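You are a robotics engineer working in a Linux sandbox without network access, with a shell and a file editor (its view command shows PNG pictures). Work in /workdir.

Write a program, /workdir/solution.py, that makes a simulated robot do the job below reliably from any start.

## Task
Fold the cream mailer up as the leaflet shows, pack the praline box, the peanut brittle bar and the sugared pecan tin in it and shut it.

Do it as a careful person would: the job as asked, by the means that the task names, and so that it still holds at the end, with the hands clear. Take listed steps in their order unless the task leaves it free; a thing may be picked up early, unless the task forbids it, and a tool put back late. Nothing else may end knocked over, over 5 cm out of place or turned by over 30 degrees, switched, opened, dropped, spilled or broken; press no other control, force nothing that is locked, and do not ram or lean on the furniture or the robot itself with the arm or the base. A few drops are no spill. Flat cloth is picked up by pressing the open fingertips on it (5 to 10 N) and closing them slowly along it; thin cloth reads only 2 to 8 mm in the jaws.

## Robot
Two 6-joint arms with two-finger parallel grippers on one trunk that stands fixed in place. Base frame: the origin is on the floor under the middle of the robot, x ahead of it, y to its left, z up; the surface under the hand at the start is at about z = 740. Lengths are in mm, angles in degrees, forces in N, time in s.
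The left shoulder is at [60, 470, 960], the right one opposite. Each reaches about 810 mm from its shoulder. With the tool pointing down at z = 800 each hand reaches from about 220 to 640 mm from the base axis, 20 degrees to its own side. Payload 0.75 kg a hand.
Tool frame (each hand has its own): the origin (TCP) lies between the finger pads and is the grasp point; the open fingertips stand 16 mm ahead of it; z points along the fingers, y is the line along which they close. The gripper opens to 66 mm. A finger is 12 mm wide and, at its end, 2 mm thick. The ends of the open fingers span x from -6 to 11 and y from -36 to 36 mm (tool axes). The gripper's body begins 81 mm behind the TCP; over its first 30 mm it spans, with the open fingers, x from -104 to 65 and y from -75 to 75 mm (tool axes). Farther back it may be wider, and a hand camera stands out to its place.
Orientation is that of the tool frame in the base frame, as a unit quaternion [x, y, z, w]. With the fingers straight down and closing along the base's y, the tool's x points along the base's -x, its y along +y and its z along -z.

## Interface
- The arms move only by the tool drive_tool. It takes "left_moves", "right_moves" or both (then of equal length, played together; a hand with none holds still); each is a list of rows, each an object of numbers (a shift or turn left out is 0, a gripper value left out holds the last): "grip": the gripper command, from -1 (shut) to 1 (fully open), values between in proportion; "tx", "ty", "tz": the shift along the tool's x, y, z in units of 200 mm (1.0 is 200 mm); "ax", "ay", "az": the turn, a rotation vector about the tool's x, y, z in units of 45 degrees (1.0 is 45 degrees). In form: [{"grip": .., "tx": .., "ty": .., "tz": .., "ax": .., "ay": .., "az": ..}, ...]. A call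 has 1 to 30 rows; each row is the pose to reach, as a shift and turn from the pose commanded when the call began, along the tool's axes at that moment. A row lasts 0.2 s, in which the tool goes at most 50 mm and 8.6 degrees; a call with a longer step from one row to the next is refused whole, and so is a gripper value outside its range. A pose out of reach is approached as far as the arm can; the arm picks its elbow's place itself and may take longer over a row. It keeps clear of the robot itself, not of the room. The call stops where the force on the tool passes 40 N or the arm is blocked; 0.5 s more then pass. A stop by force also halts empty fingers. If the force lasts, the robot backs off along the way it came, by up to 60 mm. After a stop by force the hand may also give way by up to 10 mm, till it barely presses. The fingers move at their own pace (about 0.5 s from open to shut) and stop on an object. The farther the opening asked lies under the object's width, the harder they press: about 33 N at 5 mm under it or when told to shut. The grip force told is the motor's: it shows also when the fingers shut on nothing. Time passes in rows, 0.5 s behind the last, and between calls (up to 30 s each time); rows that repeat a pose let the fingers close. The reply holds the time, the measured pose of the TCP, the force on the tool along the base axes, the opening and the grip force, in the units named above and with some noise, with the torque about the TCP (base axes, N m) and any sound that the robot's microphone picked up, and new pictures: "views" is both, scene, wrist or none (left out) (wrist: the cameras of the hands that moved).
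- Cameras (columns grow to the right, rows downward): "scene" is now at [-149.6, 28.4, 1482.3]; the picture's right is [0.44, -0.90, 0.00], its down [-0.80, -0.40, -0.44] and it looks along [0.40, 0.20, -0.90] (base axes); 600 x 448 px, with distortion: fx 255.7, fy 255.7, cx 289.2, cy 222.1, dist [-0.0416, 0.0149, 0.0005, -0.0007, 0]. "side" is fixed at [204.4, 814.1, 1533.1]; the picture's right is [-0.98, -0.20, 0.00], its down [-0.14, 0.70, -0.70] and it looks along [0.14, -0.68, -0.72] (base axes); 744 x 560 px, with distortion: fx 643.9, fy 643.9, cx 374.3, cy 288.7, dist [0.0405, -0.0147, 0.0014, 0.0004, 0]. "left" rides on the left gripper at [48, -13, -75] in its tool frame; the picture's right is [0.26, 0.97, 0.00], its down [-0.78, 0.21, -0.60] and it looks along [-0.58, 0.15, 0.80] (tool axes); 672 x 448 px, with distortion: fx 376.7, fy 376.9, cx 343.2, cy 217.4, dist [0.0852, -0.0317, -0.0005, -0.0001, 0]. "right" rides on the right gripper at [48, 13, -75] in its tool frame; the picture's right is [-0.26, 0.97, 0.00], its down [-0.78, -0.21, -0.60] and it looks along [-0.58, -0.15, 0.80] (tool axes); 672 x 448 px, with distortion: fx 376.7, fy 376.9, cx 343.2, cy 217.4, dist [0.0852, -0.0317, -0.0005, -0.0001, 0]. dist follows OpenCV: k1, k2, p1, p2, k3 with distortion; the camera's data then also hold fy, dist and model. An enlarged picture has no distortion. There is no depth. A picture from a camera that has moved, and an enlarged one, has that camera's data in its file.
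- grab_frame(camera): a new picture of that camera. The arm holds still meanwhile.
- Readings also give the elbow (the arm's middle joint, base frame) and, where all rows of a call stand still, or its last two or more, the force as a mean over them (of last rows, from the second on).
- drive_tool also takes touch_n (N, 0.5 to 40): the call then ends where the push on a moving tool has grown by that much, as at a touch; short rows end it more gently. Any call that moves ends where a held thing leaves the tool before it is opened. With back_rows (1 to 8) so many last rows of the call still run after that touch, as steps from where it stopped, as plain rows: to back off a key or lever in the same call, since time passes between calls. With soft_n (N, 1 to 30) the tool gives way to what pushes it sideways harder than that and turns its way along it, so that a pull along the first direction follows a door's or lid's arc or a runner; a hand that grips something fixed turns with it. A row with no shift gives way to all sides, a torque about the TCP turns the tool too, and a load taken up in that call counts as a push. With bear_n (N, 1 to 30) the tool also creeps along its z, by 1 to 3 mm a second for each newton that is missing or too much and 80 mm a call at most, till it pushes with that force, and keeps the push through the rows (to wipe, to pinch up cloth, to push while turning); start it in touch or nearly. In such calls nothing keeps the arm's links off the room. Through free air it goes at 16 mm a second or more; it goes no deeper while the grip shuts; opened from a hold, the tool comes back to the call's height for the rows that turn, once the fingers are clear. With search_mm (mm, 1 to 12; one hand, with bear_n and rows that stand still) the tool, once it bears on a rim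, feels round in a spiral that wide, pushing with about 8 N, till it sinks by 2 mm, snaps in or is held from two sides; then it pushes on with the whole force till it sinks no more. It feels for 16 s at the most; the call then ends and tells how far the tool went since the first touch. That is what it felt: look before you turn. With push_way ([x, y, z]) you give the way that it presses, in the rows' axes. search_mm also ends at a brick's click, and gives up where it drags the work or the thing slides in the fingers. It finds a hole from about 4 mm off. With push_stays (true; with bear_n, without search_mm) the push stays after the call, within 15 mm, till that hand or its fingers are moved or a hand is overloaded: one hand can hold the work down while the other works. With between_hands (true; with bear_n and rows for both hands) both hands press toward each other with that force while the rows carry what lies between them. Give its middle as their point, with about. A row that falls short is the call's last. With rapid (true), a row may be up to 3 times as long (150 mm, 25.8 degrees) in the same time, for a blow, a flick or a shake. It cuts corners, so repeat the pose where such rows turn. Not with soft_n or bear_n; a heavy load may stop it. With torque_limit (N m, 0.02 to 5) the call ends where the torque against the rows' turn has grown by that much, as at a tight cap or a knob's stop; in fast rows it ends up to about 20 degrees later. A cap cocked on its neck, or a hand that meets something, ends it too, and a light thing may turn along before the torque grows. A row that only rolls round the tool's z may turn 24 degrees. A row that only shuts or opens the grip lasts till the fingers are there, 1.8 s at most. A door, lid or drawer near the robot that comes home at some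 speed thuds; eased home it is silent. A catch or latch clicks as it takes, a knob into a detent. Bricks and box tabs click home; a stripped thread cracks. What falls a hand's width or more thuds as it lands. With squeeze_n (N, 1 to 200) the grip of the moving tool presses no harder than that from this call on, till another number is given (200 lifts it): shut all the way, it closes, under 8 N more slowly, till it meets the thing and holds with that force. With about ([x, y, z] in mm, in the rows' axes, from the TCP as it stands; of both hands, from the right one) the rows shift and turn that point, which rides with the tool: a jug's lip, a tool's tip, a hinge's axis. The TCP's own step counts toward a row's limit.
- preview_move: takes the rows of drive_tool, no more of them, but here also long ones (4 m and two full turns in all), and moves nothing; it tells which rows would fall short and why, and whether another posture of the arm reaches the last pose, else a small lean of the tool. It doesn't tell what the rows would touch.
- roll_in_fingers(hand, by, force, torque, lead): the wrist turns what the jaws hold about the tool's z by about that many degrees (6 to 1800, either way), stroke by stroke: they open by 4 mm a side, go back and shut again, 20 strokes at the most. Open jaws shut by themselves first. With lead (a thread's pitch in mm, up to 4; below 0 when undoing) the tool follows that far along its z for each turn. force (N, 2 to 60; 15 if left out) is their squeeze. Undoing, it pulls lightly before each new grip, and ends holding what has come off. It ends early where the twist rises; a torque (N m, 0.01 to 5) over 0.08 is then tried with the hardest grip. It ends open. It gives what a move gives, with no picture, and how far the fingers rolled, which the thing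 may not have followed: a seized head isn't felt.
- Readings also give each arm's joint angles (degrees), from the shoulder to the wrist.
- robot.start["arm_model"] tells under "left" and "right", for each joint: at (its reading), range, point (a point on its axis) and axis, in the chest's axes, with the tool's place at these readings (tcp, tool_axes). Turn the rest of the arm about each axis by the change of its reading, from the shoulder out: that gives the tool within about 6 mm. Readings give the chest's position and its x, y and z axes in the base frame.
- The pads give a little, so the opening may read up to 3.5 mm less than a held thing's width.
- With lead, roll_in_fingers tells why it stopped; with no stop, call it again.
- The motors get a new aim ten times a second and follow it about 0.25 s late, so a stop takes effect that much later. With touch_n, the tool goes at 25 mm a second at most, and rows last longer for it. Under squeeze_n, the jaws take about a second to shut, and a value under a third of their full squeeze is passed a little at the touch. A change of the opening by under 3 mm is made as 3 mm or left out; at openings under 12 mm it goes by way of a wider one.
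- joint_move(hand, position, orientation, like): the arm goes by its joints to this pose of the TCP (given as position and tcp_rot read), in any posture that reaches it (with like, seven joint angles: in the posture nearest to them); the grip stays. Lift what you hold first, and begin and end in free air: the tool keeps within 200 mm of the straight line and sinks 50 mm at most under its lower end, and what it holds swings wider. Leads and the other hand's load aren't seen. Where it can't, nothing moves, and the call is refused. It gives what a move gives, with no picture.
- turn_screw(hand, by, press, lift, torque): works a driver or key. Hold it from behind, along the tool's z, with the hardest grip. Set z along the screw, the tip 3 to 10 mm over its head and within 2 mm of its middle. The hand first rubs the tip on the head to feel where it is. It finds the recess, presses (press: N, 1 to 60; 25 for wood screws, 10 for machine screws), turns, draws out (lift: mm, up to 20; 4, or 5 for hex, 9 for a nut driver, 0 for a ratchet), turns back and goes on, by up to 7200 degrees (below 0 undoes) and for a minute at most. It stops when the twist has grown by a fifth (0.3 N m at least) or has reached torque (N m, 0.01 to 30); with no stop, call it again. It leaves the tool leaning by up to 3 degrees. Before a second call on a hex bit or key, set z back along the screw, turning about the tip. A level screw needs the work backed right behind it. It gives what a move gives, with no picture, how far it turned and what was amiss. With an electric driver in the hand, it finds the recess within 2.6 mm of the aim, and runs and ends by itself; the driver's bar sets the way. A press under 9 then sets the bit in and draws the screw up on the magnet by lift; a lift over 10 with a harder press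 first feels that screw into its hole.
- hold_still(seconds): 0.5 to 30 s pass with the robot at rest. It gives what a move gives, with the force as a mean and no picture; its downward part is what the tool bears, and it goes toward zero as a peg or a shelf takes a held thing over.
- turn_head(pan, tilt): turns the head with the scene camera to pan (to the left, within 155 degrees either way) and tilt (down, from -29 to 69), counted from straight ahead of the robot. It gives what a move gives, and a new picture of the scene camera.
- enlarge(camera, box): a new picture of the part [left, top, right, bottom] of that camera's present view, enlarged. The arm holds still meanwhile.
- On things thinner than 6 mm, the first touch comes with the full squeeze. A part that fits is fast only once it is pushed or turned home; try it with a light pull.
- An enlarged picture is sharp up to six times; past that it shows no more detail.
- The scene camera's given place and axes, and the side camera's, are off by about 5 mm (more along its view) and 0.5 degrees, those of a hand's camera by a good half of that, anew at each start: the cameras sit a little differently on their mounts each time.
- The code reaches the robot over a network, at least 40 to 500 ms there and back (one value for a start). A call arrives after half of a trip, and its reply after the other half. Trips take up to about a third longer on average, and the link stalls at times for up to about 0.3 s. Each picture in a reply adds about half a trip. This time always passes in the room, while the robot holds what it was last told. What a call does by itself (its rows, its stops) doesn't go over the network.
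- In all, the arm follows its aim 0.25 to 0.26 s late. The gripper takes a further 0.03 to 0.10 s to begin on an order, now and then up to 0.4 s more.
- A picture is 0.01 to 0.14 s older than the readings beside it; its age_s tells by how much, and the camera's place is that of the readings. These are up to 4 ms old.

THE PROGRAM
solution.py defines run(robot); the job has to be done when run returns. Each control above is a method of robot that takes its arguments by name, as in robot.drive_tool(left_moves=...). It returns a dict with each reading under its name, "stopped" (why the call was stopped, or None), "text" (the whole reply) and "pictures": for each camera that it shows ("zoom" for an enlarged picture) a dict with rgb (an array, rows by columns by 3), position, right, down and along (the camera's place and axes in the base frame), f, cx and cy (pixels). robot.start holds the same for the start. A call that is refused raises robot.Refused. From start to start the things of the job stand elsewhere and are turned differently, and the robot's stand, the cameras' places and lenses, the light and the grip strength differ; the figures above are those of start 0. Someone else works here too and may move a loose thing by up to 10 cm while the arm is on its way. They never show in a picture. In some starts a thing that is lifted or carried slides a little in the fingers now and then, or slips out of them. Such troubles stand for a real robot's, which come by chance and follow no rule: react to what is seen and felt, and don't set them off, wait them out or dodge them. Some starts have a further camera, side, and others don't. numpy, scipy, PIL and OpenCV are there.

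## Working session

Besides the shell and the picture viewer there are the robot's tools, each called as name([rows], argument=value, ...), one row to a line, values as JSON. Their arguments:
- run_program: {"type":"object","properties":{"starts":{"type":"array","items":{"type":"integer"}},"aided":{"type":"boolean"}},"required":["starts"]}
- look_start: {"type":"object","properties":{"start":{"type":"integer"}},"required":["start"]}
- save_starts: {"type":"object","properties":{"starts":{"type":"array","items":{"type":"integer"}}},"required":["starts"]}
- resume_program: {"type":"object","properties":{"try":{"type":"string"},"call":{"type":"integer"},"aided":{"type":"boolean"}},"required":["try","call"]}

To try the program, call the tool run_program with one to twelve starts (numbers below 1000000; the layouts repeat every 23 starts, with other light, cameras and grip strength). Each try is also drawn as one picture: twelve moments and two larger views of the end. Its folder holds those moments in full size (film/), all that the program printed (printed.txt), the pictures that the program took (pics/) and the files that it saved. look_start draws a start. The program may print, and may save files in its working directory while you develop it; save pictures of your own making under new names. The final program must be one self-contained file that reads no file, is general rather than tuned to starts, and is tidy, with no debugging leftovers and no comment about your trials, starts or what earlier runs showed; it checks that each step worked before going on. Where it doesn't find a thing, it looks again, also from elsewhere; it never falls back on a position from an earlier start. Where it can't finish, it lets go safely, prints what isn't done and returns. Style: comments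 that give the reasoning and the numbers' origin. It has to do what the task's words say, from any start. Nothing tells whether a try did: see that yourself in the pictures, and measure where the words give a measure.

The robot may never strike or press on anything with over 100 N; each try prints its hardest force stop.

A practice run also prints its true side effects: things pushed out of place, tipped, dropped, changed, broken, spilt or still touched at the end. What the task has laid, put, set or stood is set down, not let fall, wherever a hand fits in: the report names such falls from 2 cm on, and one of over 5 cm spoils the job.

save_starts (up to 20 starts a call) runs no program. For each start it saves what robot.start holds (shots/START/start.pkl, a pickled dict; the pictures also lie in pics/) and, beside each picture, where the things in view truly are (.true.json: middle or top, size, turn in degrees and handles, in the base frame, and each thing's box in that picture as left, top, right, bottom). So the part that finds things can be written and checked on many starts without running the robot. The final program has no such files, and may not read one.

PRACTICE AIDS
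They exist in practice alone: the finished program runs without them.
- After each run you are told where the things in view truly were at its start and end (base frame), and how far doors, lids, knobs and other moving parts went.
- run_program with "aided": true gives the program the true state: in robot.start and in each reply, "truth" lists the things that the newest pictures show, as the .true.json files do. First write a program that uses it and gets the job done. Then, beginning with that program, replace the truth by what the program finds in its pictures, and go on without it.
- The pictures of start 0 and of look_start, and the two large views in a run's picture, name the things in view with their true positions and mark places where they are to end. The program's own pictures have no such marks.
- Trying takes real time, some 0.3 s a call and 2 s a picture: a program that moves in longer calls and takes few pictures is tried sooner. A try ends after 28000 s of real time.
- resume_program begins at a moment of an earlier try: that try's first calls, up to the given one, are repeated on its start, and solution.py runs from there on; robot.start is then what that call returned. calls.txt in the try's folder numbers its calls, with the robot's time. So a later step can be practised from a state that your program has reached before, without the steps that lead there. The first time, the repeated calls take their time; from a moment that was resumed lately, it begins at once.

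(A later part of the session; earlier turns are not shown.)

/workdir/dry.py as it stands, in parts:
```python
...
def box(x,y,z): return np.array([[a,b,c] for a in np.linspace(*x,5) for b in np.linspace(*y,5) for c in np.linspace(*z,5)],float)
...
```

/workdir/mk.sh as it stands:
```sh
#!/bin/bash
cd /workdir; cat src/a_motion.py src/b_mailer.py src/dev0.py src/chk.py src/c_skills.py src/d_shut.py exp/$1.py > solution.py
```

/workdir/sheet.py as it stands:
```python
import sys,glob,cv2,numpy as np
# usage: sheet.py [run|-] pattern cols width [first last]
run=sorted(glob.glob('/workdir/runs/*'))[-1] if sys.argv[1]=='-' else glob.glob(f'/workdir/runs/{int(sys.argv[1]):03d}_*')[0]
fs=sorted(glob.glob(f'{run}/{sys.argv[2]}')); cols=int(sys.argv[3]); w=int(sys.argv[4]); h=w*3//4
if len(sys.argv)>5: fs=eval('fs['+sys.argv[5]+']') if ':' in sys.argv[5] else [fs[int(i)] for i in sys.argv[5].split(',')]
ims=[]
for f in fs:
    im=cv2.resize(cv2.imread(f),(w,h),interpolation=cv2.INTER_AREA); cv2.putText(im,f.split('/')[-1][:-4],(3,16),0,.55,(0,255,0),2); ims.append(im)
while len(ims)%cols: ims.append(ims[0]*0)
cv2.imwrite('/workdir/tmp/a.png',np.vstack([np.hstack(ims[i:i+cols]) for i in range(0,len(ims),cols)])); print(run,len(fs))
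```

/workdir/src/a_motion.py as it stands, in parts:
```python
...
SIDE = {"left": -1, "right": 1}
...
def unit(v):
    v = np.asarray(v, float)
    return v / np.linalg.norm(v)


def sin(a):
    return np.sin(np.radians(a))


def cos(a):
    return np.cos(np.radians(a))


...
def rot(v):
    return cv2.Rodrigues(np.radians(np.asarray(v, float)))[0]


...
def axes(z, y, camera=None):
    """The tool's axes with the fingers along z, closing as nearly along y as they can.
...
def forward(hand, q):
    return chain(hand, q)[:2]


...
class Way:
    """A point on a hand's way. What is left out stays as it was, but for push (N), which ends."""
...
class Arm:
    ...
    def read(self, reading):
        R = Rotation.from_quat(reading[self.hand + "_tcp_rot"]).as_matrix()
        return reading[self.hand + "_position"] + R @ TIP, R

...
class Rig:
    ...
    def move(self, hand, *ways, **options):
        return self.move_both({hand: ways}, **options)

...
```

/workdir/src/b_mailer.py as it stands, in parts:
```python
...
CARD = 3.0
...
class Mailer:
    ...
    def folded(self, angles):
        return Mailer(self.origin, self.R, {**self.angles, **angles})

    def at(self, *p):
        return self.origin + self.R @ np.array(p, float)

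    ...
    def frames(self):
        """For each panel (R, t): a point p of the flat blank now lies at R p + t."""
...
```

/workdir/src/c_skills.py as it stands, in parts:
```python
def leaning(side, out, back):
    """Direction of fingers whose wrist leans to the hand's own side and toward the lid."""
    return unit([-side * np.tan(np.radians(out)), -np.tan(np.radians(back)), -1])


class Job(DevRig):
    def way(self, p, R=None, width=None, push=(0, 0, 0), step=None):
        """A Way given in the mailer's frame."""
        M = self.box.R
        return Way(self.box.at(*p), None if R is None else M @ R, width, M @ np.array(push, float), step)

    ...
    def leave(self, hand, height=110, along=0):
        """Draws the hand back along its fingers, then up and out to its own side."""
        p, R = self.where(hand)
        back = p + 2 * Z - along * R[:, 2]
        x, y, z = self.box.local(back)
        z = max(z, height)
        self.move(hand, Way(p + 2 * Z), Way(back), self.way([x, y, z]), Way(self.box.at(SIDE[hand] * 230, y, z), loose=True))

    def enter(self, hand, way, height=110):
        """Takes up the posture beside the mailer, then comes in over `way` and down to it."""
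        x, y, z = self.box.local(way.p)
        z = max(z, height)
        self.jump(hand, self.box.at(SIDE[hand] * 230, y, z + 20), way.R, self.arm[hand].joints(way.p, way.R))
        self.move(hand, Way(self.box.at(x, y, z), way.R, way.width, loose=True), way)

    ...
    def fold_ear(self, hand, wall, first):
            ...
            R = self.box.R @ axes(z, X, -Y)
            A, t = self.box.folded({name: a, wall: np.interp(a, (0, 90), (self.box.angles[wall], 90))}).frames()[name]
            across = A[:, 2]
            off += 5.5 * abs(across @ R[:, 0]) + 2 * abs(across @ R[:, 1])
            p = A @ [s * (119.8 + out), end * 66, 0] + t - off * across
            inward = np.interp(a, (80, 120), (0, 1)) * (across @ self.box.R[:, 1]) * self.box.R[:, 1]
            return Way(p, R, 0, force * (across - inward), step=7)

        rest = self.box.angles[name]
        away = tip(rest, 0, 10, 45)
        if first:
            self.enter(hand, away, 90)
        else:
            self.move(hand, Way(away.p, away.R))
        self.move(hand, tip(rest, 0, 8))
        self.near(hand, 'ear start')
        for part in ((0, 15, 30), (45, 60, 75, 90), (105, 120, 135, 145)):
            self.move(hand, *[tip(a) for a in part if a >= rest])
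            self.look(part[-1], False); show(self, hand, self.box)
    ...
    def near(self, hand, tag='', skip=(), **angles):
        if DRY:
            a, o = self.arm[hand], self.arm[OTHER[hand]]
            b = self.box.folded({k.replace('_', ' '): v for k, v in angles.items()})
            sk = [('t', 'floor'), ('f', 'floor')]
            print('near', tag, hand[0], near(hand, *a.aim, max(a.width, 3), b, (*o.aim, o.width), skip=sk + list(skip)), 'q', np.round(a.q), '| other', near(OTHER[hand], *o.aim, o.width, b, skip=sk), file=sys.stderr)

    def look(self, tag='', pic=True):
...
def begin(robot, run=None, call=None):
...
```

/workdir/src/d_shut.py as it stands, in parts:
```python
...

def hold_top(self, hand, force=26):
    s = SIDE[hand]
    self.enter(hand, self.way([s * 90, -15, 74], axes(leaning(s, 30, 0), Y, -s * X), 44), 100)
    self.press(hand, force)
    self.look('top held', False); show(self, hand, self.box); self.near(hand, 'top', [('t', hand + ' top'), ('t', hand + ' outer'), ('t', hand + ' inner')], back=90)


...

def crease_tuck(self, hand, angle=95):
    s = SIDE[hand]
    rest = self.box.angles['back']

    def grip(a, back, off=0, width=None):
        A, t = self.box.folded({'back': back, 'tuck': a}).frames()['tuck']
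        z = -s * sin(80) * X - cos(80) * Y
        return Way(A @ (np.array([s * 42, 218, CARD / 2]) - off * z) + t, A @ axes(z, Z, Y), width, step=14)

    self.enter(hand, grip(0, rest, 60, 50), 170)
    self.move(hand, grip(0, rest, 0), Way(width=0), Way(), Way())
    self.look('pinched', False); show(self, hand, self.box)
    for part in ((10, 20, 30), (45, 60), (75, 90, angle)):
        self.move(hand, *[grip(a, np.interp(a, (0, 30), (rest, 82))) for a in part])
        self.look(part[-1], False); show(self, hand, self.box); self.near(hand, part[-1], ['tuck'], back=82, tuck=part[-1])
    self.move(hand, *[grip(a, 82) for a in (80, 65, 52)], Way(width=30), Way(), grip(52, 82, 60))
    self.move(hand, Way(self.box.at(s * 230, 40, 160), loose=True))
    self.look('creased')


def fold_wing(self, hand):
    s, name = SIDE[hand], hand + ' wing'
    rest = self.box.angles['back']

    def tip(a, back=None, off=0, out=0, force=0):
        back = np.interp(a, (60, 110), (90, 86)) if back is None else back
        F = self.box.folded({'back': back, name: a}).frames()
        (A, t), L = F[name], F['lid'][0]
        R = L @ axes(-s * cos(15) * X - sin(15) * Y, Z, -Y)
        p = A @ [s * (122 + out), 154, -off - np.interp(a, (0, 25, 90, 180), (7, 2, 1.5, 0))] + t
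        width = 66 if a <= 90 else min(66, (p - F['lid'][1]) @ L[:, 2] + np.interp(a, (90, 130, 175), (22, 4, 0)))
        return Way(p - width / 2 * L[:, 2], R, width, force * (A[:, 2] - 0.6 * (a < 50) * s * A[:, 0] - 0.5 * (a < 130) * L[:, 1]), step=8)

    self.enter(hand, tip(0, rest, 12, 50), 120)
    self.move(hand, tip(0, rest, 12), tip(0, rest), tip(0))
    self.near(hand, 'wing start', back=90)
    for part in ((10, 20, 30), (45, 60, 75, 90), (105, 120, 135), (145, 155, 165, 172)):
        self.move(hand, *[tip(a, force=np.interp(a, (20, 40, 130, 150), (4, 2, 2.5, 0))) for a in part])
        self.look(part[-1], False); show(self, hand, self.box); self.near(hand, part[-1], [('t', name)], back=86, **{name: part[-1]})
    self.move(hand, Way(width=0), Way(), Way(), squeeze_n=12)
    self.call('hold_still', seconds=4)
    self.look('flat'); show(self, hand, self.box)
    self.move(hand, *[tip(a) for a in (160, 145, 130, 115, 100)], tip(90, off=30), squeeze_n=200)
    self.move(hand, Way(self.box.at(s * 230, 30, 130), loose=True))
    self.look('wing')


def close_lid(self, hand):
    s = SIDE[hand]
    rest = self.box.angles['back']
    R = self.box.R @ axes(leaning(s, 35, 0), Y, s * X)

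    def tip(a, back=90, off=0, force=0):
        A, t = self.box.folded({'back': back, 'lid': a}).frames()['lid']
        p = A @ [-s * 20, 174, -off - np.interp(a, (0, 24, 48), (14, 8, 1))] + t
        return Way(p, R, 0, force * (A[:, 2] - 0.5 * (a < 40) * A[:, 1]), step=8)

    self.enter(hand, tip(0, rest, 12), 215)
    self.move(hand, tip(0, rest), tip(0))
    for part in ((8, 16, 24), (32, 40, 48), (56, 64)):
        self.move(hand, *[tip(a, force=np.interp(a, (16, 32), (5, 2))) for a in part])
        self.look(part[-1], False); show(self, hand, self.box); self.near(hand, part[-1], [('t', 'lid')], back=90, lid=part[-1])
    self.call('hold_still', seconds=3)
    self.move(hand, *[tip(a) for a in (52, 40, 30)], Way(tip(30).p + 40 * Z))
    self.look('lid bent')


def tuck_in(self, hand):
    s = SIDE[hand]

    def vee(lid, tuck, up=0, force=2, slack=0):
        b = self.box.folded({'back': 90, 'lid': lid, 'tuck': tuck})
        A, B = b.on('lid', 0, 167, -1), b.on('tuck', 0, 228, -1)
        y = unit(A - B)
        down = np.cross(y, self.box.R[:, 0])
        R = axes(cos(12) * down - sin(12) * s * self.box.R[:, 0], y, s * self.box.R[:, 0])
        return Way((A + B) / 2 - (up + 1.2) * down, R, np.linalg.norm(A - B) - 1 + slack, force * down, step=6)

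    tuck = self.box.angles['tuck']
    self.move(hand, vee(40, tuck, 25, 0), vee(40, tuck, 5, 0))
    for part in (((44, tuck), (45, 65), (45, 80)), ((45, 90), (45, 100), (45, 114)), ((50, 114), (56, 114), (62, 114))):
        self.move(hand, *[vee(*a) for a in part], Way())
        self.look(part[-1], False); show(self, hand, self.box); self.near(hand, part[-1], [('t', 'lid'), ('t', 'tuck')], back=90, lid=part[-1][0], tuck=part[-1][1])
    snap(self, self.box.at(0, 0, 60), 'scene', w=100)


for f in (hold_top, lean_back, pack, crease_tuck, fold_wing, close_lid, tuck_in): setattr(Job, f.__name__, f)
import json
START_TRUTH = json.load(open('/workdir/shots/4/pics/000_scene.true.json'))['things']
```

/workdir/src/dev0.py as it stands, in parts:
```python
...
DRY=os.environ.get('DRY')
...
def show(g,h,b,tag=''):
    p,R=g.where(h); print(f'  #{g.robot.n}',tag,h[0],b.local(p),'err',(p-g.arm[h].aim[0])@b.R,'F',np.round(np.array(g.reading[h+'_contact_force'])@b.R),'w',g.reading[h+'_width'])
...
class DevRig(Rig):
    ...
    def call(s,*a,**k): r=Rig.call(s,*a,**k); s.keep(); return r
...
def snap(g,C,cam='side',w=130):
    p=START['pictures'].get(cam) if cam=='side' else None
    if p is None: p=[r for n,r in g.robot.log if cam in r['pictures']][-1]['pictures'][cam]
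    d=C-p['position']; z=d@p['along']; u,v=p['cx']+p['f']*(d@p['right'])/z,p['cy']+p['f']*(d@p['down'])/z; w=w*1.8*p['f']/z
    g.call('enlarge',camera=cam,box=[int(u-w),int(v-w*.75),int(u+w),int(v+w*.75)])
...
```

```bash
cd /workdir
python3 - <<'E'
s=open('src/d_shut.py').read()
a=s.index("def tuck_in"); b=s.index("for f in (hold_top")
s=s[:a]+'''def tuck_in(self, hand):
    s = SIDE[hand]
    R = self.box.R @ axes(leaning(s, 8, -32), X, Y)

    def tip(lid, tuck, off=0, force=1):
        A, t = self.box.folded({'back': 90, 'lid': lid, 'tuck': tuck}).frames()['tuck']
        corner = 5.5 * R[:, 0] * np.sign(R[:, 0] @ A[:, 1]) * np.interp(abs(R[:, 0] @ A[:, 2]), (0, 0.3), (0, 1))
        off += 5.5 * abs(R[:, 0] @ A[:, 2]) + 0.5
        return Way(A @ [-s * 25, 226, -off] + t, R, 0, force * np.interp(tuck, (50, 110), (1.5, 6)) * A[:, 2], step=6)

    lid, tuck = self.box.angles['lid'], self.box.angles['tuck']
    self.move(hand, tip(lid, tuck, 30, 0), tip(lid, tuck, 4, 0))
    for part in (((lid, tuck), (40, tuck + 8), (42, 75)), ((42, 90), (42, 104), (43, 116)), ((50, 116), (56, 115), (61, 113))):
        self.move(hand, *[tip(*a) for a in part], Way(push=tip(*part[-1]).push))
        self.look(part[-1], False); show(self, hand, self.box); self.near(hand, part[-1], [('t', 'lid'), ('t', 'tuck')], back=90, lid=part[-1][0], tuck=part[-1][1])
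    self.move(hand, tip(61, 108, 0, 0), tip(61, 108, 20, 0), self.way([-s * 25, -50, 125]))
    self.look('tucked')


def press_lid(self, hand):
    s = SIDE[hand]
    R = self.box.R @ axes(leaning(s, 15, -5), X, Y)

    def tip(a, off=0, force=0):
        A, t = self.box.folded({'back': 90, 'lid': a}).frames()['lid']
        return Way(A @ [0, 172, -off - 5.5 * abs(R[:, 0] @ A[:, 2])] + t, R, 0, force * A[:, 2], step=6)

    self.move(hand, Way(tip(55).p + 20 * Z, R), tip(55))
    for part in ((62, 70, 78), (84, 90), (93,)):
        self.move(hand, *[tip(a, force=4) for a in part])
        self.look(part[-1], False); show(self, hand, self.box)
    self.call('hold_still', seconds=10)
    self.look('held', False)
    self.move(hand, tip(85), tip(85, 40))
    self.look('shut')


def crease_wing(self, hand):
    s, name = SIDE[hand], hand + ' wing'
    z = -s * cos(15) * X - sin(15) * Y

    def grip(a, off=0, width=None):
        A, t = self.box.folded({name: a}).frames()[name]
        return Way(A @ (np.array([s * 102, 150, CARD / 2]) - off * z) + t, A @ axes(z, Z, -Y), width, step=14)

    self.enter(hand, grip(0, 55, 50), 120)
    self.move(hand, grip(0), Way(width=0), Way(), Way())
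    self.look('pinched', False); show(self, hand, self.box)
    for part in ((10, 20, 30), (45, 60, 75, 85)):
        self.move(hand, *[grip(a) for a in part])
        self.look(part[-1], False); show(self, hand, self.box); self.near(hand, part[-1], [name], **{name: part[-1]})
    self.move(hand, *[grip(a) for a in (70, 55)], Way(width=30), Way(), grip(50, 55))
    self.look('creased', False)


'''+s[b:].replace("tuck_in)","tuck_in, press_lid, crease_wing)")
s=s.replace("""    self.enter(hand, tip(0, rest, 12, 50), 120)
    self.move(hand, tip(0, rest, 12), tip(0, rest), tip(0))
""","""    rest = self.box.angles[name]
    self.move(hand, tip(rest - 10, None, 8, 45), tip(rest - 10, None, 4))
""").replace("for part in ((10, 20, 30), (45, 60, 75, 90), (105, 120, 135), (145, 155, 165, 172)):","for part in ((rest, 60, 75, 90), (105, 120, 135), (145, 155, 165, 172)):").replace("back = np.interp(a, (60, 110), (90, 86)) if back is None else back","back = 89").replace("np.interp(a, (20, 40, 130, 150), (4, 2, 2.5, 0))","np.interp(a, (40, 90, 130, 150), (1, 2.5, 3, 0))")
s=s.replace("self.move(hand, *[grip(a, 82) for a in (80, 65, 52)], Way(width=30), Way(), grip(52, 82, 60))","self.call('hold_still', seconds=3)\n    self.move(hand, *[grip(a, 90) for a in (90, 78, 66)], Way(width=30), Way(), grip(60, 90, 60))").replace("np.interp(a, (0, 30), (rest, 82))","np.interp(a, (0, 40), (rest, 90))").replace("def crease_tuck(self, hand, angle=95)","def crease_tuck(self, hand, angle=100)")
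s=s.replace("def hold_top(self, hand, force=26)","def hold_top(self, hand, force=30)")
open('src/d_shut.py','w').write(s)
E
cat > exp/e24.py <<'E'
def run(robot):
    g=begin(robot,54,518)
    g.look()
    g.hold_top('left')
    g.crease_tuck('right')
    if DRY: g.box=g.box.folded({'back':89,'tuck':52})
    g.crease_wing('right')
    if DRY: g.box=g.box.folded({'right wing':42})
    g.fold_wing('right')
    if DRY: g.box=g.box.folded({'right wing':98})
    g.leave('left'); g.hold_top('right')
    g.crease_wing('left')
    if DRY: g.box=g.box.folded({'left wing':42})
    g.fold_wing('left')
    if DRY: g.box=g.box.folded({'left wing':98})
    g.close_lid('left')
    if DRY: g.box=g.box.folded({'lid':34})
    g.tuck_in('left'); g.press_lid('left')
    g.leave('left',130); g.leave('right',130)
    g.call('hold_still',seconds=5)
    g.look('end'); snap(g,g.box.at(0,0,40),'scene',w=90)
E
./mk.sh e24; python3 dry.py 2>&1 | cut -d'|' -f1
```

```text
near top l t+1/f 5, t+1/lfe 3 q [ 41.  28. 105.  42.  36.  96.] 
near 30 r  q [ 32.  33. 108. 115.  60.   8.] 
near 60 r  q [ 36.  33. 116. 130.  64. -41.] 
near 100 r  q [ 37.  39. 116. 136.  74. -87.] 
near 30 r  q [  39.   29.  130.  157.   55. -172.] 
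Traceback (most recent call last):
  File "/workdir/dry.py", line 37, in <module>
    with contextlib.redirect_stdout(io.StringIO()): f(F)
                                                    ~^^^
  File "/workdir/solution.py", line 1050, in run
    g.crease_wing('right')
    ~~~~~~~~~~~~~^^^^^^^^^
  File "/workdir/solution.py", line 1035, in crease_wing
    self.move(hand, *[grip(a) for a in part])
    ~~~~~~~~~^^^^^^^^^^^^^^^^^^^^^^^^^^^^^^^^
  File "/workdir/solution.py", line 261, in move
    return self.move_both({hand: ways}, **options)
           ~~~~~~~~~~~~~~^^^^^^^^^^^^^^^^^^^^^^^^^
  File "/workdir/solution.py", line 264, in move_both
    plans = {hand: self.arm[hand].plan(way, step) for hand, way in ways.items()}
                   ~~~~~~~~~~~~~~~~~~~^^^^^^^^^^^
  File "/workdir/solution.py", line 212, in plan
    raise Trouble(f"the {self.hand} arm does not reach {np.round(p + t * shift)}, joints {np.round(new)}")
<run_path>.Trouble: the right arm does not reach [ 403. -101.  848.], joints [  46.   29.  131.  178.   54. -172.]
```

```bash
cd /workdir && python3 - <<'E'
s=open('src/d_shut.py').read()
s=s.replace("    z = -s * cos(15) * X - sin(15) * Y\n","    z = -s * cos(60) * X - sin(60) * Y\n").replace("A @ axes(z, Z, -Y), width, step=14)","A @ axes(z, Z, -Y), width, step=14)").replace("[s * 102, 150, CARD / 2]","[s * 102, 148, CARD / 2]")
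s=s.replace("((10, 20, 30), (45, 60, 75, 85))","((10, 20, 30), (45, 55, 65))").replace("*[grip(a) for a in (70, 55)], Way(width=30), Way(), grip(50, 55))","*[grip(a) for a in (50, 38)], Way(width=30), Way(), grip(34, 50))")
s=s.replace("self.enter(hand, grip(0, 55, 50), 120)","self.enter(hand, grip(0, 50, 40), 160)")
s=s.replace("    self.move(hand, tip(rest - 10, None, 8, 45), tip(rest - 10, None, 4))\n","    away = tip(rest - 10, None, 8, 45)\n    self.move(hand, Way(away.p + 35 * Z, away.R, 66), away, tip(rest - 10, None, 4))\n").replace("((rest, 60, 75, 90), (105","((rest, 45, 60, 75, 90), (105")
open('src/d_shut.py','w').write(s)
E
sed -i "s/wing':42/wing':28/" exp/e24.py; ./mk.sh e24; python3 dry.py 2>&1 | cut -d'|' -f1
```

```text
near top l t+1/f 5, t+1/lfe 3 q [ 41.  28. 105.  42.  36.  96.] 
near 30 r  q [ 32.  33. 108. 115.  60.   8.] 
near 60 r  q [ 36.  33. 116. 130.  64. -41.] 
near 100 r  q [ 37.  39. 116. 136.  74. -87.] 
near 30 r  q [ 43.  22. 105.  18.  28. -34.] 
near 65 r f+1/K 0 q [ 53.  24. 102. -26.  34.  45.] 
near wing start r  q [  19.   38.  108.   99.   67. -148.] 
near 90 r  q [  27.   37.  112.  106.   63. -151.] 
near 135 r f-1/D 0, f-1/rW 1, t-1/D -2 q [  31.   38.  109.  109.   61. -150.] 
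near 172 r f-1/D -4, f-1/rW -2, t-1/D -6 q [  32.   39.  105.  109.   59. -148.] 
near top r t-1/f 5, t-1/rfe 3 q [ 43.  26. 109.  43.  31.  95.] 
near 30 l  q [ 41.  25. 100.  22.  32. -38.] 
near 65 l f-1/K 1 q [ 52.  25.  99. -20.  33.  39.] 
near wing start l  q [  20.   43.   98.   92.   69. -136.] 
near 90 l  q [  26.   40.  104.   98.   66. -140.] 
near 135 l f+1/D 0, f+1/lW 1, t+1/D -2 q [  30.   41.  102.  101.   63. -139.] 
near 172 l f+1/D -4, f+1/lW -2, t+1/D -6 q [  31.   43.   98.  101.   62. -137.] 
near 24 l f-1/D 1, f-1/K 1, t-1/K 3 q [ 47.  38.  74.  33.  48. -64.] 
near 48 l f-1/D 1, f-1/K 2, t-1/K 3 q [ 49.  36.  82.  35.  42. -67.] 
near 64 l  q [ 50.  36.  85.  37.  39. -68.] 
near (42, 75) l  q [ 71.  36.  81. -37.  51. -93.] 
near (43, 116) l  q [ 70.  38.  80. -37.  49. -93.] 
near (61, 113) l  q [ 71.  40.  82. -40.  46. -89.] 
dry ok
```

```bash
cd /workdir && sed -i 's/((10, 20, 30), (45, 55, 65))/((10, 20, 30), (45, 58))/; s/cos(60) \* X - sin(60) \* Y/cos(55) * X - sin(55) * Y/; s/for a in (50, 38)\], Way(width=30), Way(), grip(34, 50)/for a in (45, 34)], Way(width=24), Way(), grip(30, 50)/' src/d_shut.py; ./mk.sh e24; python3 dry.py 2>&1 | cut -d'|' -f1 | grep -E "58|dry|Tro"
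```

```text
near 58 r  q [ 52.  21. 108. -31.  24.  44.] 
near 58 l  q [ 50.  23. 105. -22.  23.  33.] 
dry ok
```

resume_program(try="054_start4", call=518, aided=true)

```text
start 4: the program ran to its end; ended at 828 s after 135 calls; force stops 0; side effects: none; picture: runs/056_start4/film.png
truly, at the start (base frame, mm): cream mailer middle [353.0, -24.0, 741.0], turned -94.0 degrees; praline box middle [559.0, 249.0, 748.0], turned 8.0 degrees; cream mailer inside top [357.0, -25.0, 743.0], turned -94.0 degrees; peanut brittle bar middle [391.0, -324.0, 748.0], turned 33.0 degrees; sugared pecan tin middle [629.0, -235.0, 748.0], turned 49.0 degrees; cream mailer right outer wall middle [345.0, -149.0, 741.0], turned to -0.0 degrees (shut 90.0, open 0.0); cream mailer right wall top middle [343.0, -184.0, 741.0], turned to -0.0 degrees (shut 90.0, open 0.0); cream mailer right front ear middle [273.0, -128.0, 741.0], turned to -0.0 degrees (shut 90.0, open 0.0); cream mailer right inner wall middle [341.0, -218.0, 741.0], turned to -0.0 degrees (shut 90.0, open 0.0); cream mailer right back ear middle [420.0, -138.0, 741.0], turned to 0.0 degrees (shut 90.0, open 0.0); cream mailer left front ear middle [287.0, 89.0, 741.0], turned to -0.0 degrees (shut 90.0, open 0.0); cream mailer front wall middle [278.0, -20.0, 741.0], turned to -0.0 degrees (shut 90.0, open 0.0); cream mailer left outer wall middle [361.0, 100.0, 741.0], turned to -0.0 degrees (shut 90.0, open 0.0); cream mailer left wall top middle [363.0, 135.0, 741.0], turned to -0.0 degrees (shut 90.0, open 0.0); cream mailer back wall middle [429.0, -29.0, 741.0], turned to -0.0 degrees (shut 90.0, open 0.0); cream mailer left inner wall middle [366.0, 169.0, 741.0], turned to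 -0.0 degrees (shut 90.0, open 0.0)
truly, at the end (base frame, mm): cream mailer middle [381.0, -2.0, 741.0], turned -96.0 degrees; praline box middle [613.0, 326.0, 748.0], turned 7.0 degrees; cream mailer inside top [385.0, -2.0, 743.0], turned -96.0 degrees; peanut brittle bar middle [388.0, -1.0, 751.0], turned 84.0 degrees; sugared pecan tin middle [611.0, -252.0, 748.0], turned 53.0 degrees; cream mailer left wall top middle [391.0, 88.0, 805.0], turned to 81.5 degrees (shut 90.0, open 0.0); cream mailer right wall top middle [371.0, -91.0, 805.0], turned to 89.6 degrees (shut 90.0, open 0.0); cream mailer left lid wing middle [397.0, 75.0, 833.0], turned to 101.3 degrees (shut 90.0, open 0.0); cream mailer right lid wing middle [380.0, -80.0, 833.0], turned to 101.5 degrees (shut 90.0, open 0.0); cream mailer left outer wall middle [392.0, 91.0, 773.0], turned to 89.6 degrees (shut 90.0, open 0.0); cream mailer left front ear middle [366.0, 91.0, 771.0], turned to 89.3 degrees (shut 90.0, open 0.0); cream mailer right outer wall middle [371.0, -95.0, 773.0], turned to 89.5 degrees (shut 90.0, open 0.0); cream mailer right front ear middle [346.0, -89.0, 771.0], turned to 89.3 degrees (shut 90.0, open 0.0); cream mailer left inner wall middle [391.0, 84.0, 775.0], turned to 97.8 degrees (shut 90.0, open 0.0); cream mailer right inner wall middle [372.0, -88.0, 774.0], turned to 89.7 degrees (shut 90.0, open 0.0); cream mailer tuck flap middle [363.0, 0.0, 880.0], turned to 68.5 degrees (shut 90.0, open 0.0)
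truly, parts that move: cream mailer right outer wall turns from 90 (shut) to 0 (open) degrees: -0 at the start, -0 to 89.5 on the way, 89.5 at the end; cream mailer right wall top turns from 90 (shut) to 0 (open) degrees: -0 at the start, -0 to 94.6 on the way, 89.6 at the end; cream mailer right front ear turns from 90 (shut) to 0 (open) degrees: -0 at the start, -0 to 89.3 on the way, 89.3 at the end; cream mailer right inner wall turns from 90 (shut) to 0 (open) degrees: -0 at the start, -0 to 89.8 on the way, 89.7 at the end; cream mailer right back ear turns from 90 (shut) to 0 (open) degrees: 0 at the start, 0 to 0 on the way, 0 at the end; cream mailer left front ear turns from 90 (shut) to 0 (open) degrees: -0 at the start, -0 to 89.3 on the way, 89.3 at the end; cream mailer front wall turns from 90 (shut) to 0 (open) degrees: -0 at the start, -0 to 89.6 on the way, 89.6 at the end; cream mailer left outer wall turns from 90 (shut) to 0 (open) degrees: -0 at the start, -0 to 90.4 on the way, 89.6 at the end
   45.4  105.8] err [ 1.3 -0.6  0.3] F [-3. -6.  3.] w 1.9
  #587 30 t728 [374.9  -2.3] -92.7  f=90 b=89 D=-2 K=56 lW=30
  #587  l [-98.5  35.6 105.9] err [ 0.9 -0.5  0.1] F [ 4.  5. -2.] w 1.9
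  #589 58 t730 [374.9  -2.1] -92.7  f=90 b=89 D=-2 K=56 lW=58
  #589  l [-91.4  28.2 106.9] err [ 1.3 -1.6  0.7] F [-6. -5.  2.] w 1.9
  #591 creased t733 [375.   -2.1] -92.7  f=90 b=89 D=-1 K=56 lW=27
  #595 90 t741 [374.9  -2.1] -92.7  f=90 b=90 D=0 K=56 lW=85
  #595  l [-86.2  39.1 110.4] err [-1.1 -0.8 -1.3] F [-5. -4.  2.] w 65.9
  #597 135 t743 [374.9  -2.3] -92.7 tilt1 f=90 b=89 D=-1 K=56 lW=134 ro~90
  #597  l [-58.1  36.4 112.3] err [-2.6  3.1  0.7] F [-5. -6.  2.] w 34.8
  #599 172 t744 [374.9  -2.5] -92.7  f=90 b=89 D=-2 K=56 lW=171
  #599  l [-42.6  42.5 111.1] err [ 0.2 -1.5 -0.4] F [-5. -6.  2.] w 9.2
  #603 flat t750 [375.3  -2.9] -92.8  f=90 b=89 D=-2 K=56 lW=172
  #603  l [-42.5  42.9 111.3] err [ 0.7 -0.4 -0.2] F [-3. -4.  2.] w 7.4
  #608 wing t756 [375.2  -2.9] -92.9  f=90 b=89 D=-1 K=56 lW=102
  #615 24 t767 [375.3  -2.9] -92.8  f=90 b=91 D=19 K=56
  #615  l [ 17.8  26.2 125.5] err [-2.2  0.6 -4.1] F [ 7.  9. -2.] w 0.0
  #617 48 t769 [375.2  -2.8] -92.8  f=90 b=91 D=38 K=56
  #617  l [ 16.2   5.  115.1] err [-3.8  8.9  3.8] F [4. 7. 2.] w 0.0
  #619 64 t770 [375.2  -2.7] -92.8  f=90 b=91 D=58 K=56
  #619  l [17.  -9.4 98.4] err [-3.   5.4  2.1] F [1. 3. 5.] w 0.0
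  #623 lid bent t777 [375.1  -2.6] -92.8  f=90 b~91 D=33 K=56
  #627 (42, 75) t785 [375.1  -2.5] -92.8  f=90 b~91 D=42 K=73
  #627  l [ 24.3 -44.1 114.2] err [-0.7  0.  -0.1] F [ 1. -0.  2.] w 0.0
  #629 (43, 116) t787 [375.1  -2.6] -92.8  f=90 b~88 D=46 K=109
  #629  l [ 24.8 -32.6  99.2] err [-0.2 -1.7  2.6] F [-5. -6.  3.] w 0.0
  #631 (61, 113) t789 [375.3  -2.7] -92.9  f=90 b~88 D=44 K=115
  #631  l [ 27.  -38.9  76.2] err [2.  0.9 3.8] F [ 1. -4.  1.] w 0.0
  #634 tucked t792 [375.2  -2.7] -92.8  f=90 b~90 D=30 K=74
  #638 78 t797 [375.5  -2.6] -92.9  f=90 b~86 D=47 K=115
  #638  l [  7.  -38.2  75.6] err [  7.  -19.6  -5.7] F [ 1. -4.  4.] w 0.0
  #640 90 t798 [377.2  -2.6] -94.0  f=90 b~87 D=51 K=115
  #640  l [  5.9 -39.3  60.9] err [  5.9 -18.6  -5.9] F [ 1. -3.  4.] w 0.0
  #642 93 t799 [377.8  -2.2] -94.5  f=90 b~87 D=52 K=115
  #642  l [  5.5 -38.8  58.9] err [  5.5 -18.1  -4.2] F [-2. -5.  5.] w 0.0
  #643 held t810 [379.7  -2. ] -95.2  f=90 b~87 D=53 K=115
  #646 shut t813 [379.9  -2.1] -95.5  f=90 b=87 D=16 K=107
  #652 end t827 [381.5  -1.8] -96.3  f=90 b=89 D=26 K=68
```

```bash
cd /workdir; cat runs/056*/printed.txt | head -36; python3 sheet.py - 'pics/*zoom.png' 1 672
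```

```text
  #519  t632 [373.6  -2.6] -92.8  f=89 b=64 D=-2 K=-0 lo=90 lT=81 li=98 lfe~89 lbe~89 ro~89 rT=95 ri=85 rfe~89 rbe~89
  #526 top held t639 [373.9  -3.1] -93.0  f=89 b=64 D=-2 K=-0
  #526  l [-89.7 -15.4  66.5] err [-1.1  0.1  0.3] F [-1. -0. 20.] w 44.0
  #531 pinched t647 [373.8  -3.1] -93.0  f=89 b=64 D=-1 K=-0
  #531  r [ 41.5 123.5 157.3] err [-0.5 -0.   1. ] F [ 5. -6.  2.] w 1.9
  #533 30 t650 [374.  -3.] -92.9  f=89 b=77 D=9 K=25
  #533  r [ 41.6  52.5 173. ] err [-0.4 -0.6  0.6] F [-1.  4. -2.] w 1.9
  #535 60 t653 [374.  -3.] -92.9 tilt1 f=89 b=90 D=8 K=61 lW=-2 rT=90 ri=90
  #535  r [ 40.9   4.1 158.3] err [-1.1 -2.1  0.7] F [3. 0. 4.] w 1.9
  #537 100 t655 [373.9  -2.9] -93.0  f=89 b=90 D=6 K=100
  #537  r [ 41.4   4.5 138.8] err [-0.6 -3.2 -1.7] F [ 5. -5.  4.] w 1.9
  #543 creased t665 [374.   -2.6] -93.0  f=89 b=90 D=1 K=57
  #548 pinched t673 [374.1  -2.6] -92.9  f=90 b=90 D=1 K=57
  #548  r [100.7  42.9 106.9] err [-1.3  0.5  1.4] F [ 4. -5.  3.] w 1.9
  #550 30 t675 [374.1  -2.9] -92.8  f=90 b=90 D=1 K=57 rW=30
  #550  r [ 98.   32.7 106.5] err [-1.3 -0.1  1.2] F [-4.  5. -2.] w 1.9
  #552 58 t677 [373.9  -2.7] -93.0  f=90 b=90 D=1 K=57 rW=57
  #552  r [ 91.2  25.8 107. ] err [-1.4 -0.1  1.9] F [ 4. -3.  4.] w 1.9
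  #554 creased t680 [374.  -3.] -92.9  f=90 b=90 D=1 K=57 rW=27
  #558 90 t688 [374.  -3.] -92.9  f=90 b=90 D=1 K=57 rW=86
  #558  r [ 85.9  38.1 110.5] err [ 0.8 -0.3 -1.1] F [ 4. -4.  3.] w 65.9
  #560 135 t690 [374.2  -2.9] -92.8  f=90 b=89 D=-0 K=57 lo=90 rW=133
  #560  r [ 57.6  35.4 112.1] err [2.1 2.7 0.7] F [ 5. -4.  2.] w 34.8
  #562 172 t691 [374.1  -3. ] -92.8  f=90 b=90 D=-2 K=57 rW=172
  #562  r [ 44.   43.2 111.3] err [ 1.2 -0.5 -0.3] F [ 4. -5.  3.] w 8.5
  #566 flat t697 [374.9  -2.8] -92.5  f=90 b=89 D=-2 K=56
  #566  r [ 43.5  42.8 111.5] err [ 0.5  0.5 -0. ] F [ 5. -3.  3.] w 7.0
  #571 wing t703 [374.9  -2.7] -92.4  f=90 b=89 D=-1 K=56 rW=102
  #580 top held t717 [374.9  -2.2] -92.5  f=90 b=89 D=-1 K=56 lo=90
  #580  r [ 90.5 -14.9  65.2] err [ 1.3  0.  -0.3] F [ 2.  0. 21.] w 43.7
  #585 pinched t726 [375.   -2.1] -92.7  f=90 b=89 D=-1 K=56
  #585  l [-100.7   45.4  105.8] err [ 1.3 -0.6  0.3] F [-3. -6.  3.] w 1.9
  #587 30 t728 [374.9  -2.3] -92.7  f=90 b=89 D=-2 K=56 lW=30
  #587  l [-98.5  35.6 105.9] err [ 0.9 -0.5  0.1] F [ 4.  5. -2.] w 1.9
  #589 58 t730 [374.9  -2.1] -92.7  f=90 b=89 D=-2 K=56 lW=58
  #589  l [-91.4  28.2 106.9] err [ 1.3 -1.6  0.7] F [-6. -5.  2.] w 1.9
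/workdir/runs/056_start4 1
```

```bash
cd /workdir
python3 - <<'E'
s=open('src/d_shut.py').read()
a=s.index("def tuck_in"); b=s.index("def crease_wing")
s=s[:a]+'''def tuck_in(self, hand):
    s, ex = SIDE[hand], self.box.R[:, 0]

    def facing(y):
        down = np.cross(y, ex)
        return axes(cos(12) * down - sin(12) * s * ex, y, s * ex), down

    def vee(lid, tuck, up=0, off=0, on_lid=0, on_tuck=0):
        F = self.box.folded({'back': 90, 'lid': lid, 'tuck': tuck}).frames()
        (L, l), (T, t) = F['lid'], F['tuck']
        A, B = L @ [-s * 15, 165, -off] + l, T @ [-s * 15, 227, 0] + t
        R, down = facing(unit(A - B))
        return Way((A + B) / 2 - (up + 1.2) * down, R, np.linalg.norm(A - B), on_lid * L[:, 2] + on_tuck * T[:, 2], step=5)

    def press(lid, width=66, up=0, force=4):
        L, l = self.box.folded({'back': 90, 'lid': lid}).frames()['lid']
        y = self.box.R @ rot(np.interp(lid, (62, 80), (24, 0)) * X) @ Y
        R, down = facing(y)
        return Way(L @ [-s * 15, 165, 0] + l - width / 2 * y - (up + 1.2) * down, R, width, force * L[:, 2], step=5)

    tuck = self.box.angles['tuck']
    self.move(hand, vee(38, tuck, 30, 3), vee(38, tuck, 8, 3))
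    for part in (((40, tuck, 0, 3, 0, 1), (41, 68, 0, 3, 0, 3), (42, 80, 0, 3, 0, 4)), ((42, 92, 0, 3, 0, 5), (42, 104, 0, 2, 0, 6), (43, 116, 0, 0, 1, 7)), ((50, 116, 0, 0, 2.5, 7), (56, 116, 0, 0, 3, 7), (62, 115, 0, 0, 3, 7))):
        self.move(hand, *[vee(*a) for a in part], Way(push=vee(*part[-1]).push))
        self.look(part[-1], False); show(self, hand, self.box); self.near(hand, part[-1], [('t', 'lid'), ('t', 'tuck')], back=90, lid=part[-1][0], tuck=part[-1][1])
    self.move(hand, press(62, 46), press(62, 56), press(64))
    self.look('tucked', False); show(self, hand, self.box)
    for part in ((70, 78), (84, 90), (93,)):
        self.move(hand, *[press(a) for a in part])
        self.look(part[-1], False); show(self, hand, self.box)
    self.call('hold_still', seconds=10)
    self.look('held', False)
    self.move(hand, press(86, force=0), press(86, up=40, force=0))
    self.look('shut')


'''+s[b:].replace(", press_lid,",",")
open('src/d_shut.py','w').write(s)
E
cat > exp/e24.py <<'E'
def run(robot):
    g=begin(robot,56,623)
    g.look()
    g.tuck_in('left')
    g.leave('left',130); g.leave('right',130)
    g.call('hold_still',seconds=5)
    g.look('end'); snap(g,g.box.at(0,0,40),'scene',w=90)
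E
./mk.sh e24; python3 dry.py 2>&1 | cut -d'|' -f1
```

```text
near (42, 80, 0, 3, 0, 4) l  q [ 56.  43.  62.   6.  66. -39.] 
near (43, 116, 0, 0, 1, 7) l  q [ 63.  37.  79. -19.  45. -22.] 
near (62, 115, 0, 0, 3, 7) l  q [ 70.  37.  90. -58.  38.  15.] 
dry ok
```

resume_program(try="056_start4", call=623, aided=true)

```text
start 4: the program ran to its end; ended at 821 s after 28 calls; force stops 0; side effects: none; picture: runs/057_start4/film.png
truly, at the start (base frame, mm): cream mailer middle [353.0, -24.0, 741.0], turned -94.0 degrees; praline box middle [559.0, 249.0, 748.0], turned 8.0 degrees; cream mailer inside top [357.0, -25.0, 743.0], turned -94.0 degrees; peanut brittle bar middle [391.0, -324.0, 748.0], turned 33.0 degrees; sugared pecan tin middle [629.0, -235.0, 748.0], turned 49.0 degrees; cream mailer right outer wall middle [345.0, -149.0, 741.0], turned to -0.0 degrees (shut 90.0, open 0.0); cream mailer right wall top middle [343.0, -184.0, 741.0], turned to -0.0 degrees (shut 90.0, open 0.0); cream mailer right front ear middle [273.0, -128.0, 741.0], turned to -0.0 degrees (shut 90.0, open 0.0); cream mailer right inner wall middle [341.0, -218.0, 741.0], turned to -0.0 degrees (shut 90.0, open 0.0); cream mailer right back ear middle [420.0, -138.0, 741.0], turned to 0.0 degrees (shut 90.0, open 0.0); cream mailer left front ear middle [287.0, 89.0, 741.0], turned to -0.0 degrees (shut 90.0, open 0.0); cream mailer front wall middle [278.0, -20.0, 741.0], turned to -0.0 degrees (shut 90.0, open 0.0); cream mailer left outer wall middle [361.0, 100.0, 741.0], turned to -0.0 degrees (shut 90.0, open 0.0); cream mailer left wall top middle [363.0, 135.0, 741.0], turned to -0.0 degrees (shut 90.0, open 0.0); cream mailer back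 wall middle [429.0, -29.0, 741.0], turned to -0.0 degrees (shut 90.0, open 0.0); cream mailer left inner wall middle [366.0, 169.0, 741.0], turned to -0.0 degrees (shut 90.0, open 0.0)
truly, at the end (base frame, mm): cream mailer middle [375.0, -2.0, 741.0], turned -93.0 degrees; praline box middle [613.0, 326.0, 748.0], turned 7.0 degrees; cream mailer inside top [379.0, -3.0, 743.0], turned -93.0 degrees; peanut brittle bar middle [382.0, -2.0, 751.0], turned 87.0 degrees; sugared pecan tin middle [611.0, -252.0, 748.0], turned 53.0 degrees; cream mailer left wall top middle [380.0, 88.0, 805.0], turned to 81.5 degrees (shut 90.0, open 0.0); cream mailer right wall top middle [370.0, -92.0, 805.0], turned to 89.6 degrees (shut 90.0, open 0.0); cream mailer left front ear middle [354.0, 89.0, 772.0], turned to 89.3 degrees (shut 90.0, open 0.0); cream mailer left outer wall middle [380.0, 91.0, 773.0], turned to 89.6 degrees (shut 90.0, open 0.0); cream mailer right outer wall middle [370.0, -96.0, 773.0], turned to 89.6 degrees (shut 90.0, open 0.0); cream mailer right front ear middle [345.0, -91.0, 772.0], turned to 89.3 degrees (shut 90.0, open 0.0); cream mailer left inner wall middle [380.0, 84.0, 775.0], turned to 97.8 degrees (shut 90.0, open 0.0); cream mailer right inner wall middle [370.0, -89.0, 774.0], turned to 89.8 degrees (shut 90.0, open 0.0); cream mailer left lid wing middle [382.0, 75.0, 781.0], turned to 101.4 degrees (shut 90.0, open 0.0); cream mailer right lid wing middle [373.0, -80.0, 781.0], turned to 101.5 degrees (shut 90.0, open 0.0); cream mailer lid middle [375.0, -2.0, 803.0], turned to 91.5 degrees (shut 90.0, open 0.0)
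truly, parts that move: cream mailer right outer wall turns from 90 (shut) to 0 (open) degrees: -0 at the start, -0 to 89.6 on the way, 89.6 at the end; cream mailer right wall top turns from 90 (shut) to 0 (open) degrees: -0 at the start, -0 to 94.6 on the way, 89.6 at the end; cream mailer right front ear turns from 90 (shut) to 0 (open) degrees: -0 at the start, -0 to 89.3 on the way, 89.3 at the end; cream mailer right inner wall turns from 90 (shut) to 0 (open) degrees: -0 at the start, -0 to 89.8 on the way, 89.8 at the end; cream mailer right back ear turns from 90 (shut) to 0 (open) degrees: 0 at the start, 0 to 0 on the way, 0 at the end; cream mailer left front ear turns from 90 (shut) to 0 (open) degrees: -0 at the start, -0 to 89.3 on the way, 89.3 at the end; cream mailer front wall turns from 90 (shut) to 0 (open) degrees: -0 at the start, -0 to 89.5 on the way, 89.3 at the end; cream mailer left outer wall turns from 90 (shut) to 0 (open) degrees: -0 at the start, -0 to 90.4 on the way, 89.6 at the end
  #624  t777 [375.1  -2.6] -92.8  f=90 b~91 D=33 K=56 lo=90 lT=82 li=98 lfe~89 lbe~89 lW=102 ro~90 rT=90 ri=90 rfe~89 rbe~89 rW=102
  #628 (42, 80, 0, 3, 0, 4) t782 [375.1  -2.6] -92.8  f=90 b~90 D=42 K=84
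  #628  l [ 15.  -17.3 108.3] err [-0.  -0.1 -3.3] F [5. 3. 2.] w 52.2
  #630 (43, 116, 0, 0, 1, 7) t784 [375.3  -2.6] -92.9  f=90 b~87 D=47 K=115
  #630  l [ 14.2  -9.9 101.8] err [-0.8  1.5 -0.5] F [ 2. -2.  3.] w 36.3
  #632 (62, 115, 0, 0, 3, 7) t787 [375.3  -2.5] -92.9  f=90 b~88 D=64 K=115
  #632  l [ 14.1 -20.6  82.9] err [-0.9  0.3  0.6] F [-2. -4.  4.] w 36.3
  #634 tucked t789 [375.2  -2.6] -92.9  f=88 b~91 D=56 K=109
  #634  l [ 13.5 -33.   81. ] err [-1.5  5.4  0.5] F [-1.  2.  1.] w 65.9
  #636 78 t791 [375.2  -2.7] -92.9  f=89 b~91 D=74 K=103
  #636  l [ 13.4 -41.1  77.4] err [-1.6  4.1 -0.5] F [-5. -2.  3.] w 65.9
  #638 90 t792 [375.2  -2.6] -92.9  f=89 b~91 D=88 K=92
  #638  l [ 13.4 -43.2  66.7] err [-1.6  3.5 -0.8] F [2. 3. 6.] w 65.9
  #640 93 t793 [375.2  -2.7] -92.9  f=89 b~91 D=91 K=89
  #640  l [ 13.2 -43.   64. ] err [-1.8  3.7 -0.5] F [2. 1. 5.] w 65.9
  #641 held t804 [375.2  -2.7] -92.9  f=89 b~92 D=92 K=88
  #644 shut t806 [375.2  -2.7] -92.9  f=89 b~91 D=92 K=88
  #650 end t821 [374.9  -2.3] -93.0  f=89 b~91 D=92 K=88
```

```bash
cd /workdir; python3 sheet.py - 'pics/*zoom.png' 1 672
```

```text
/workdir/runs/057_start4 1
```

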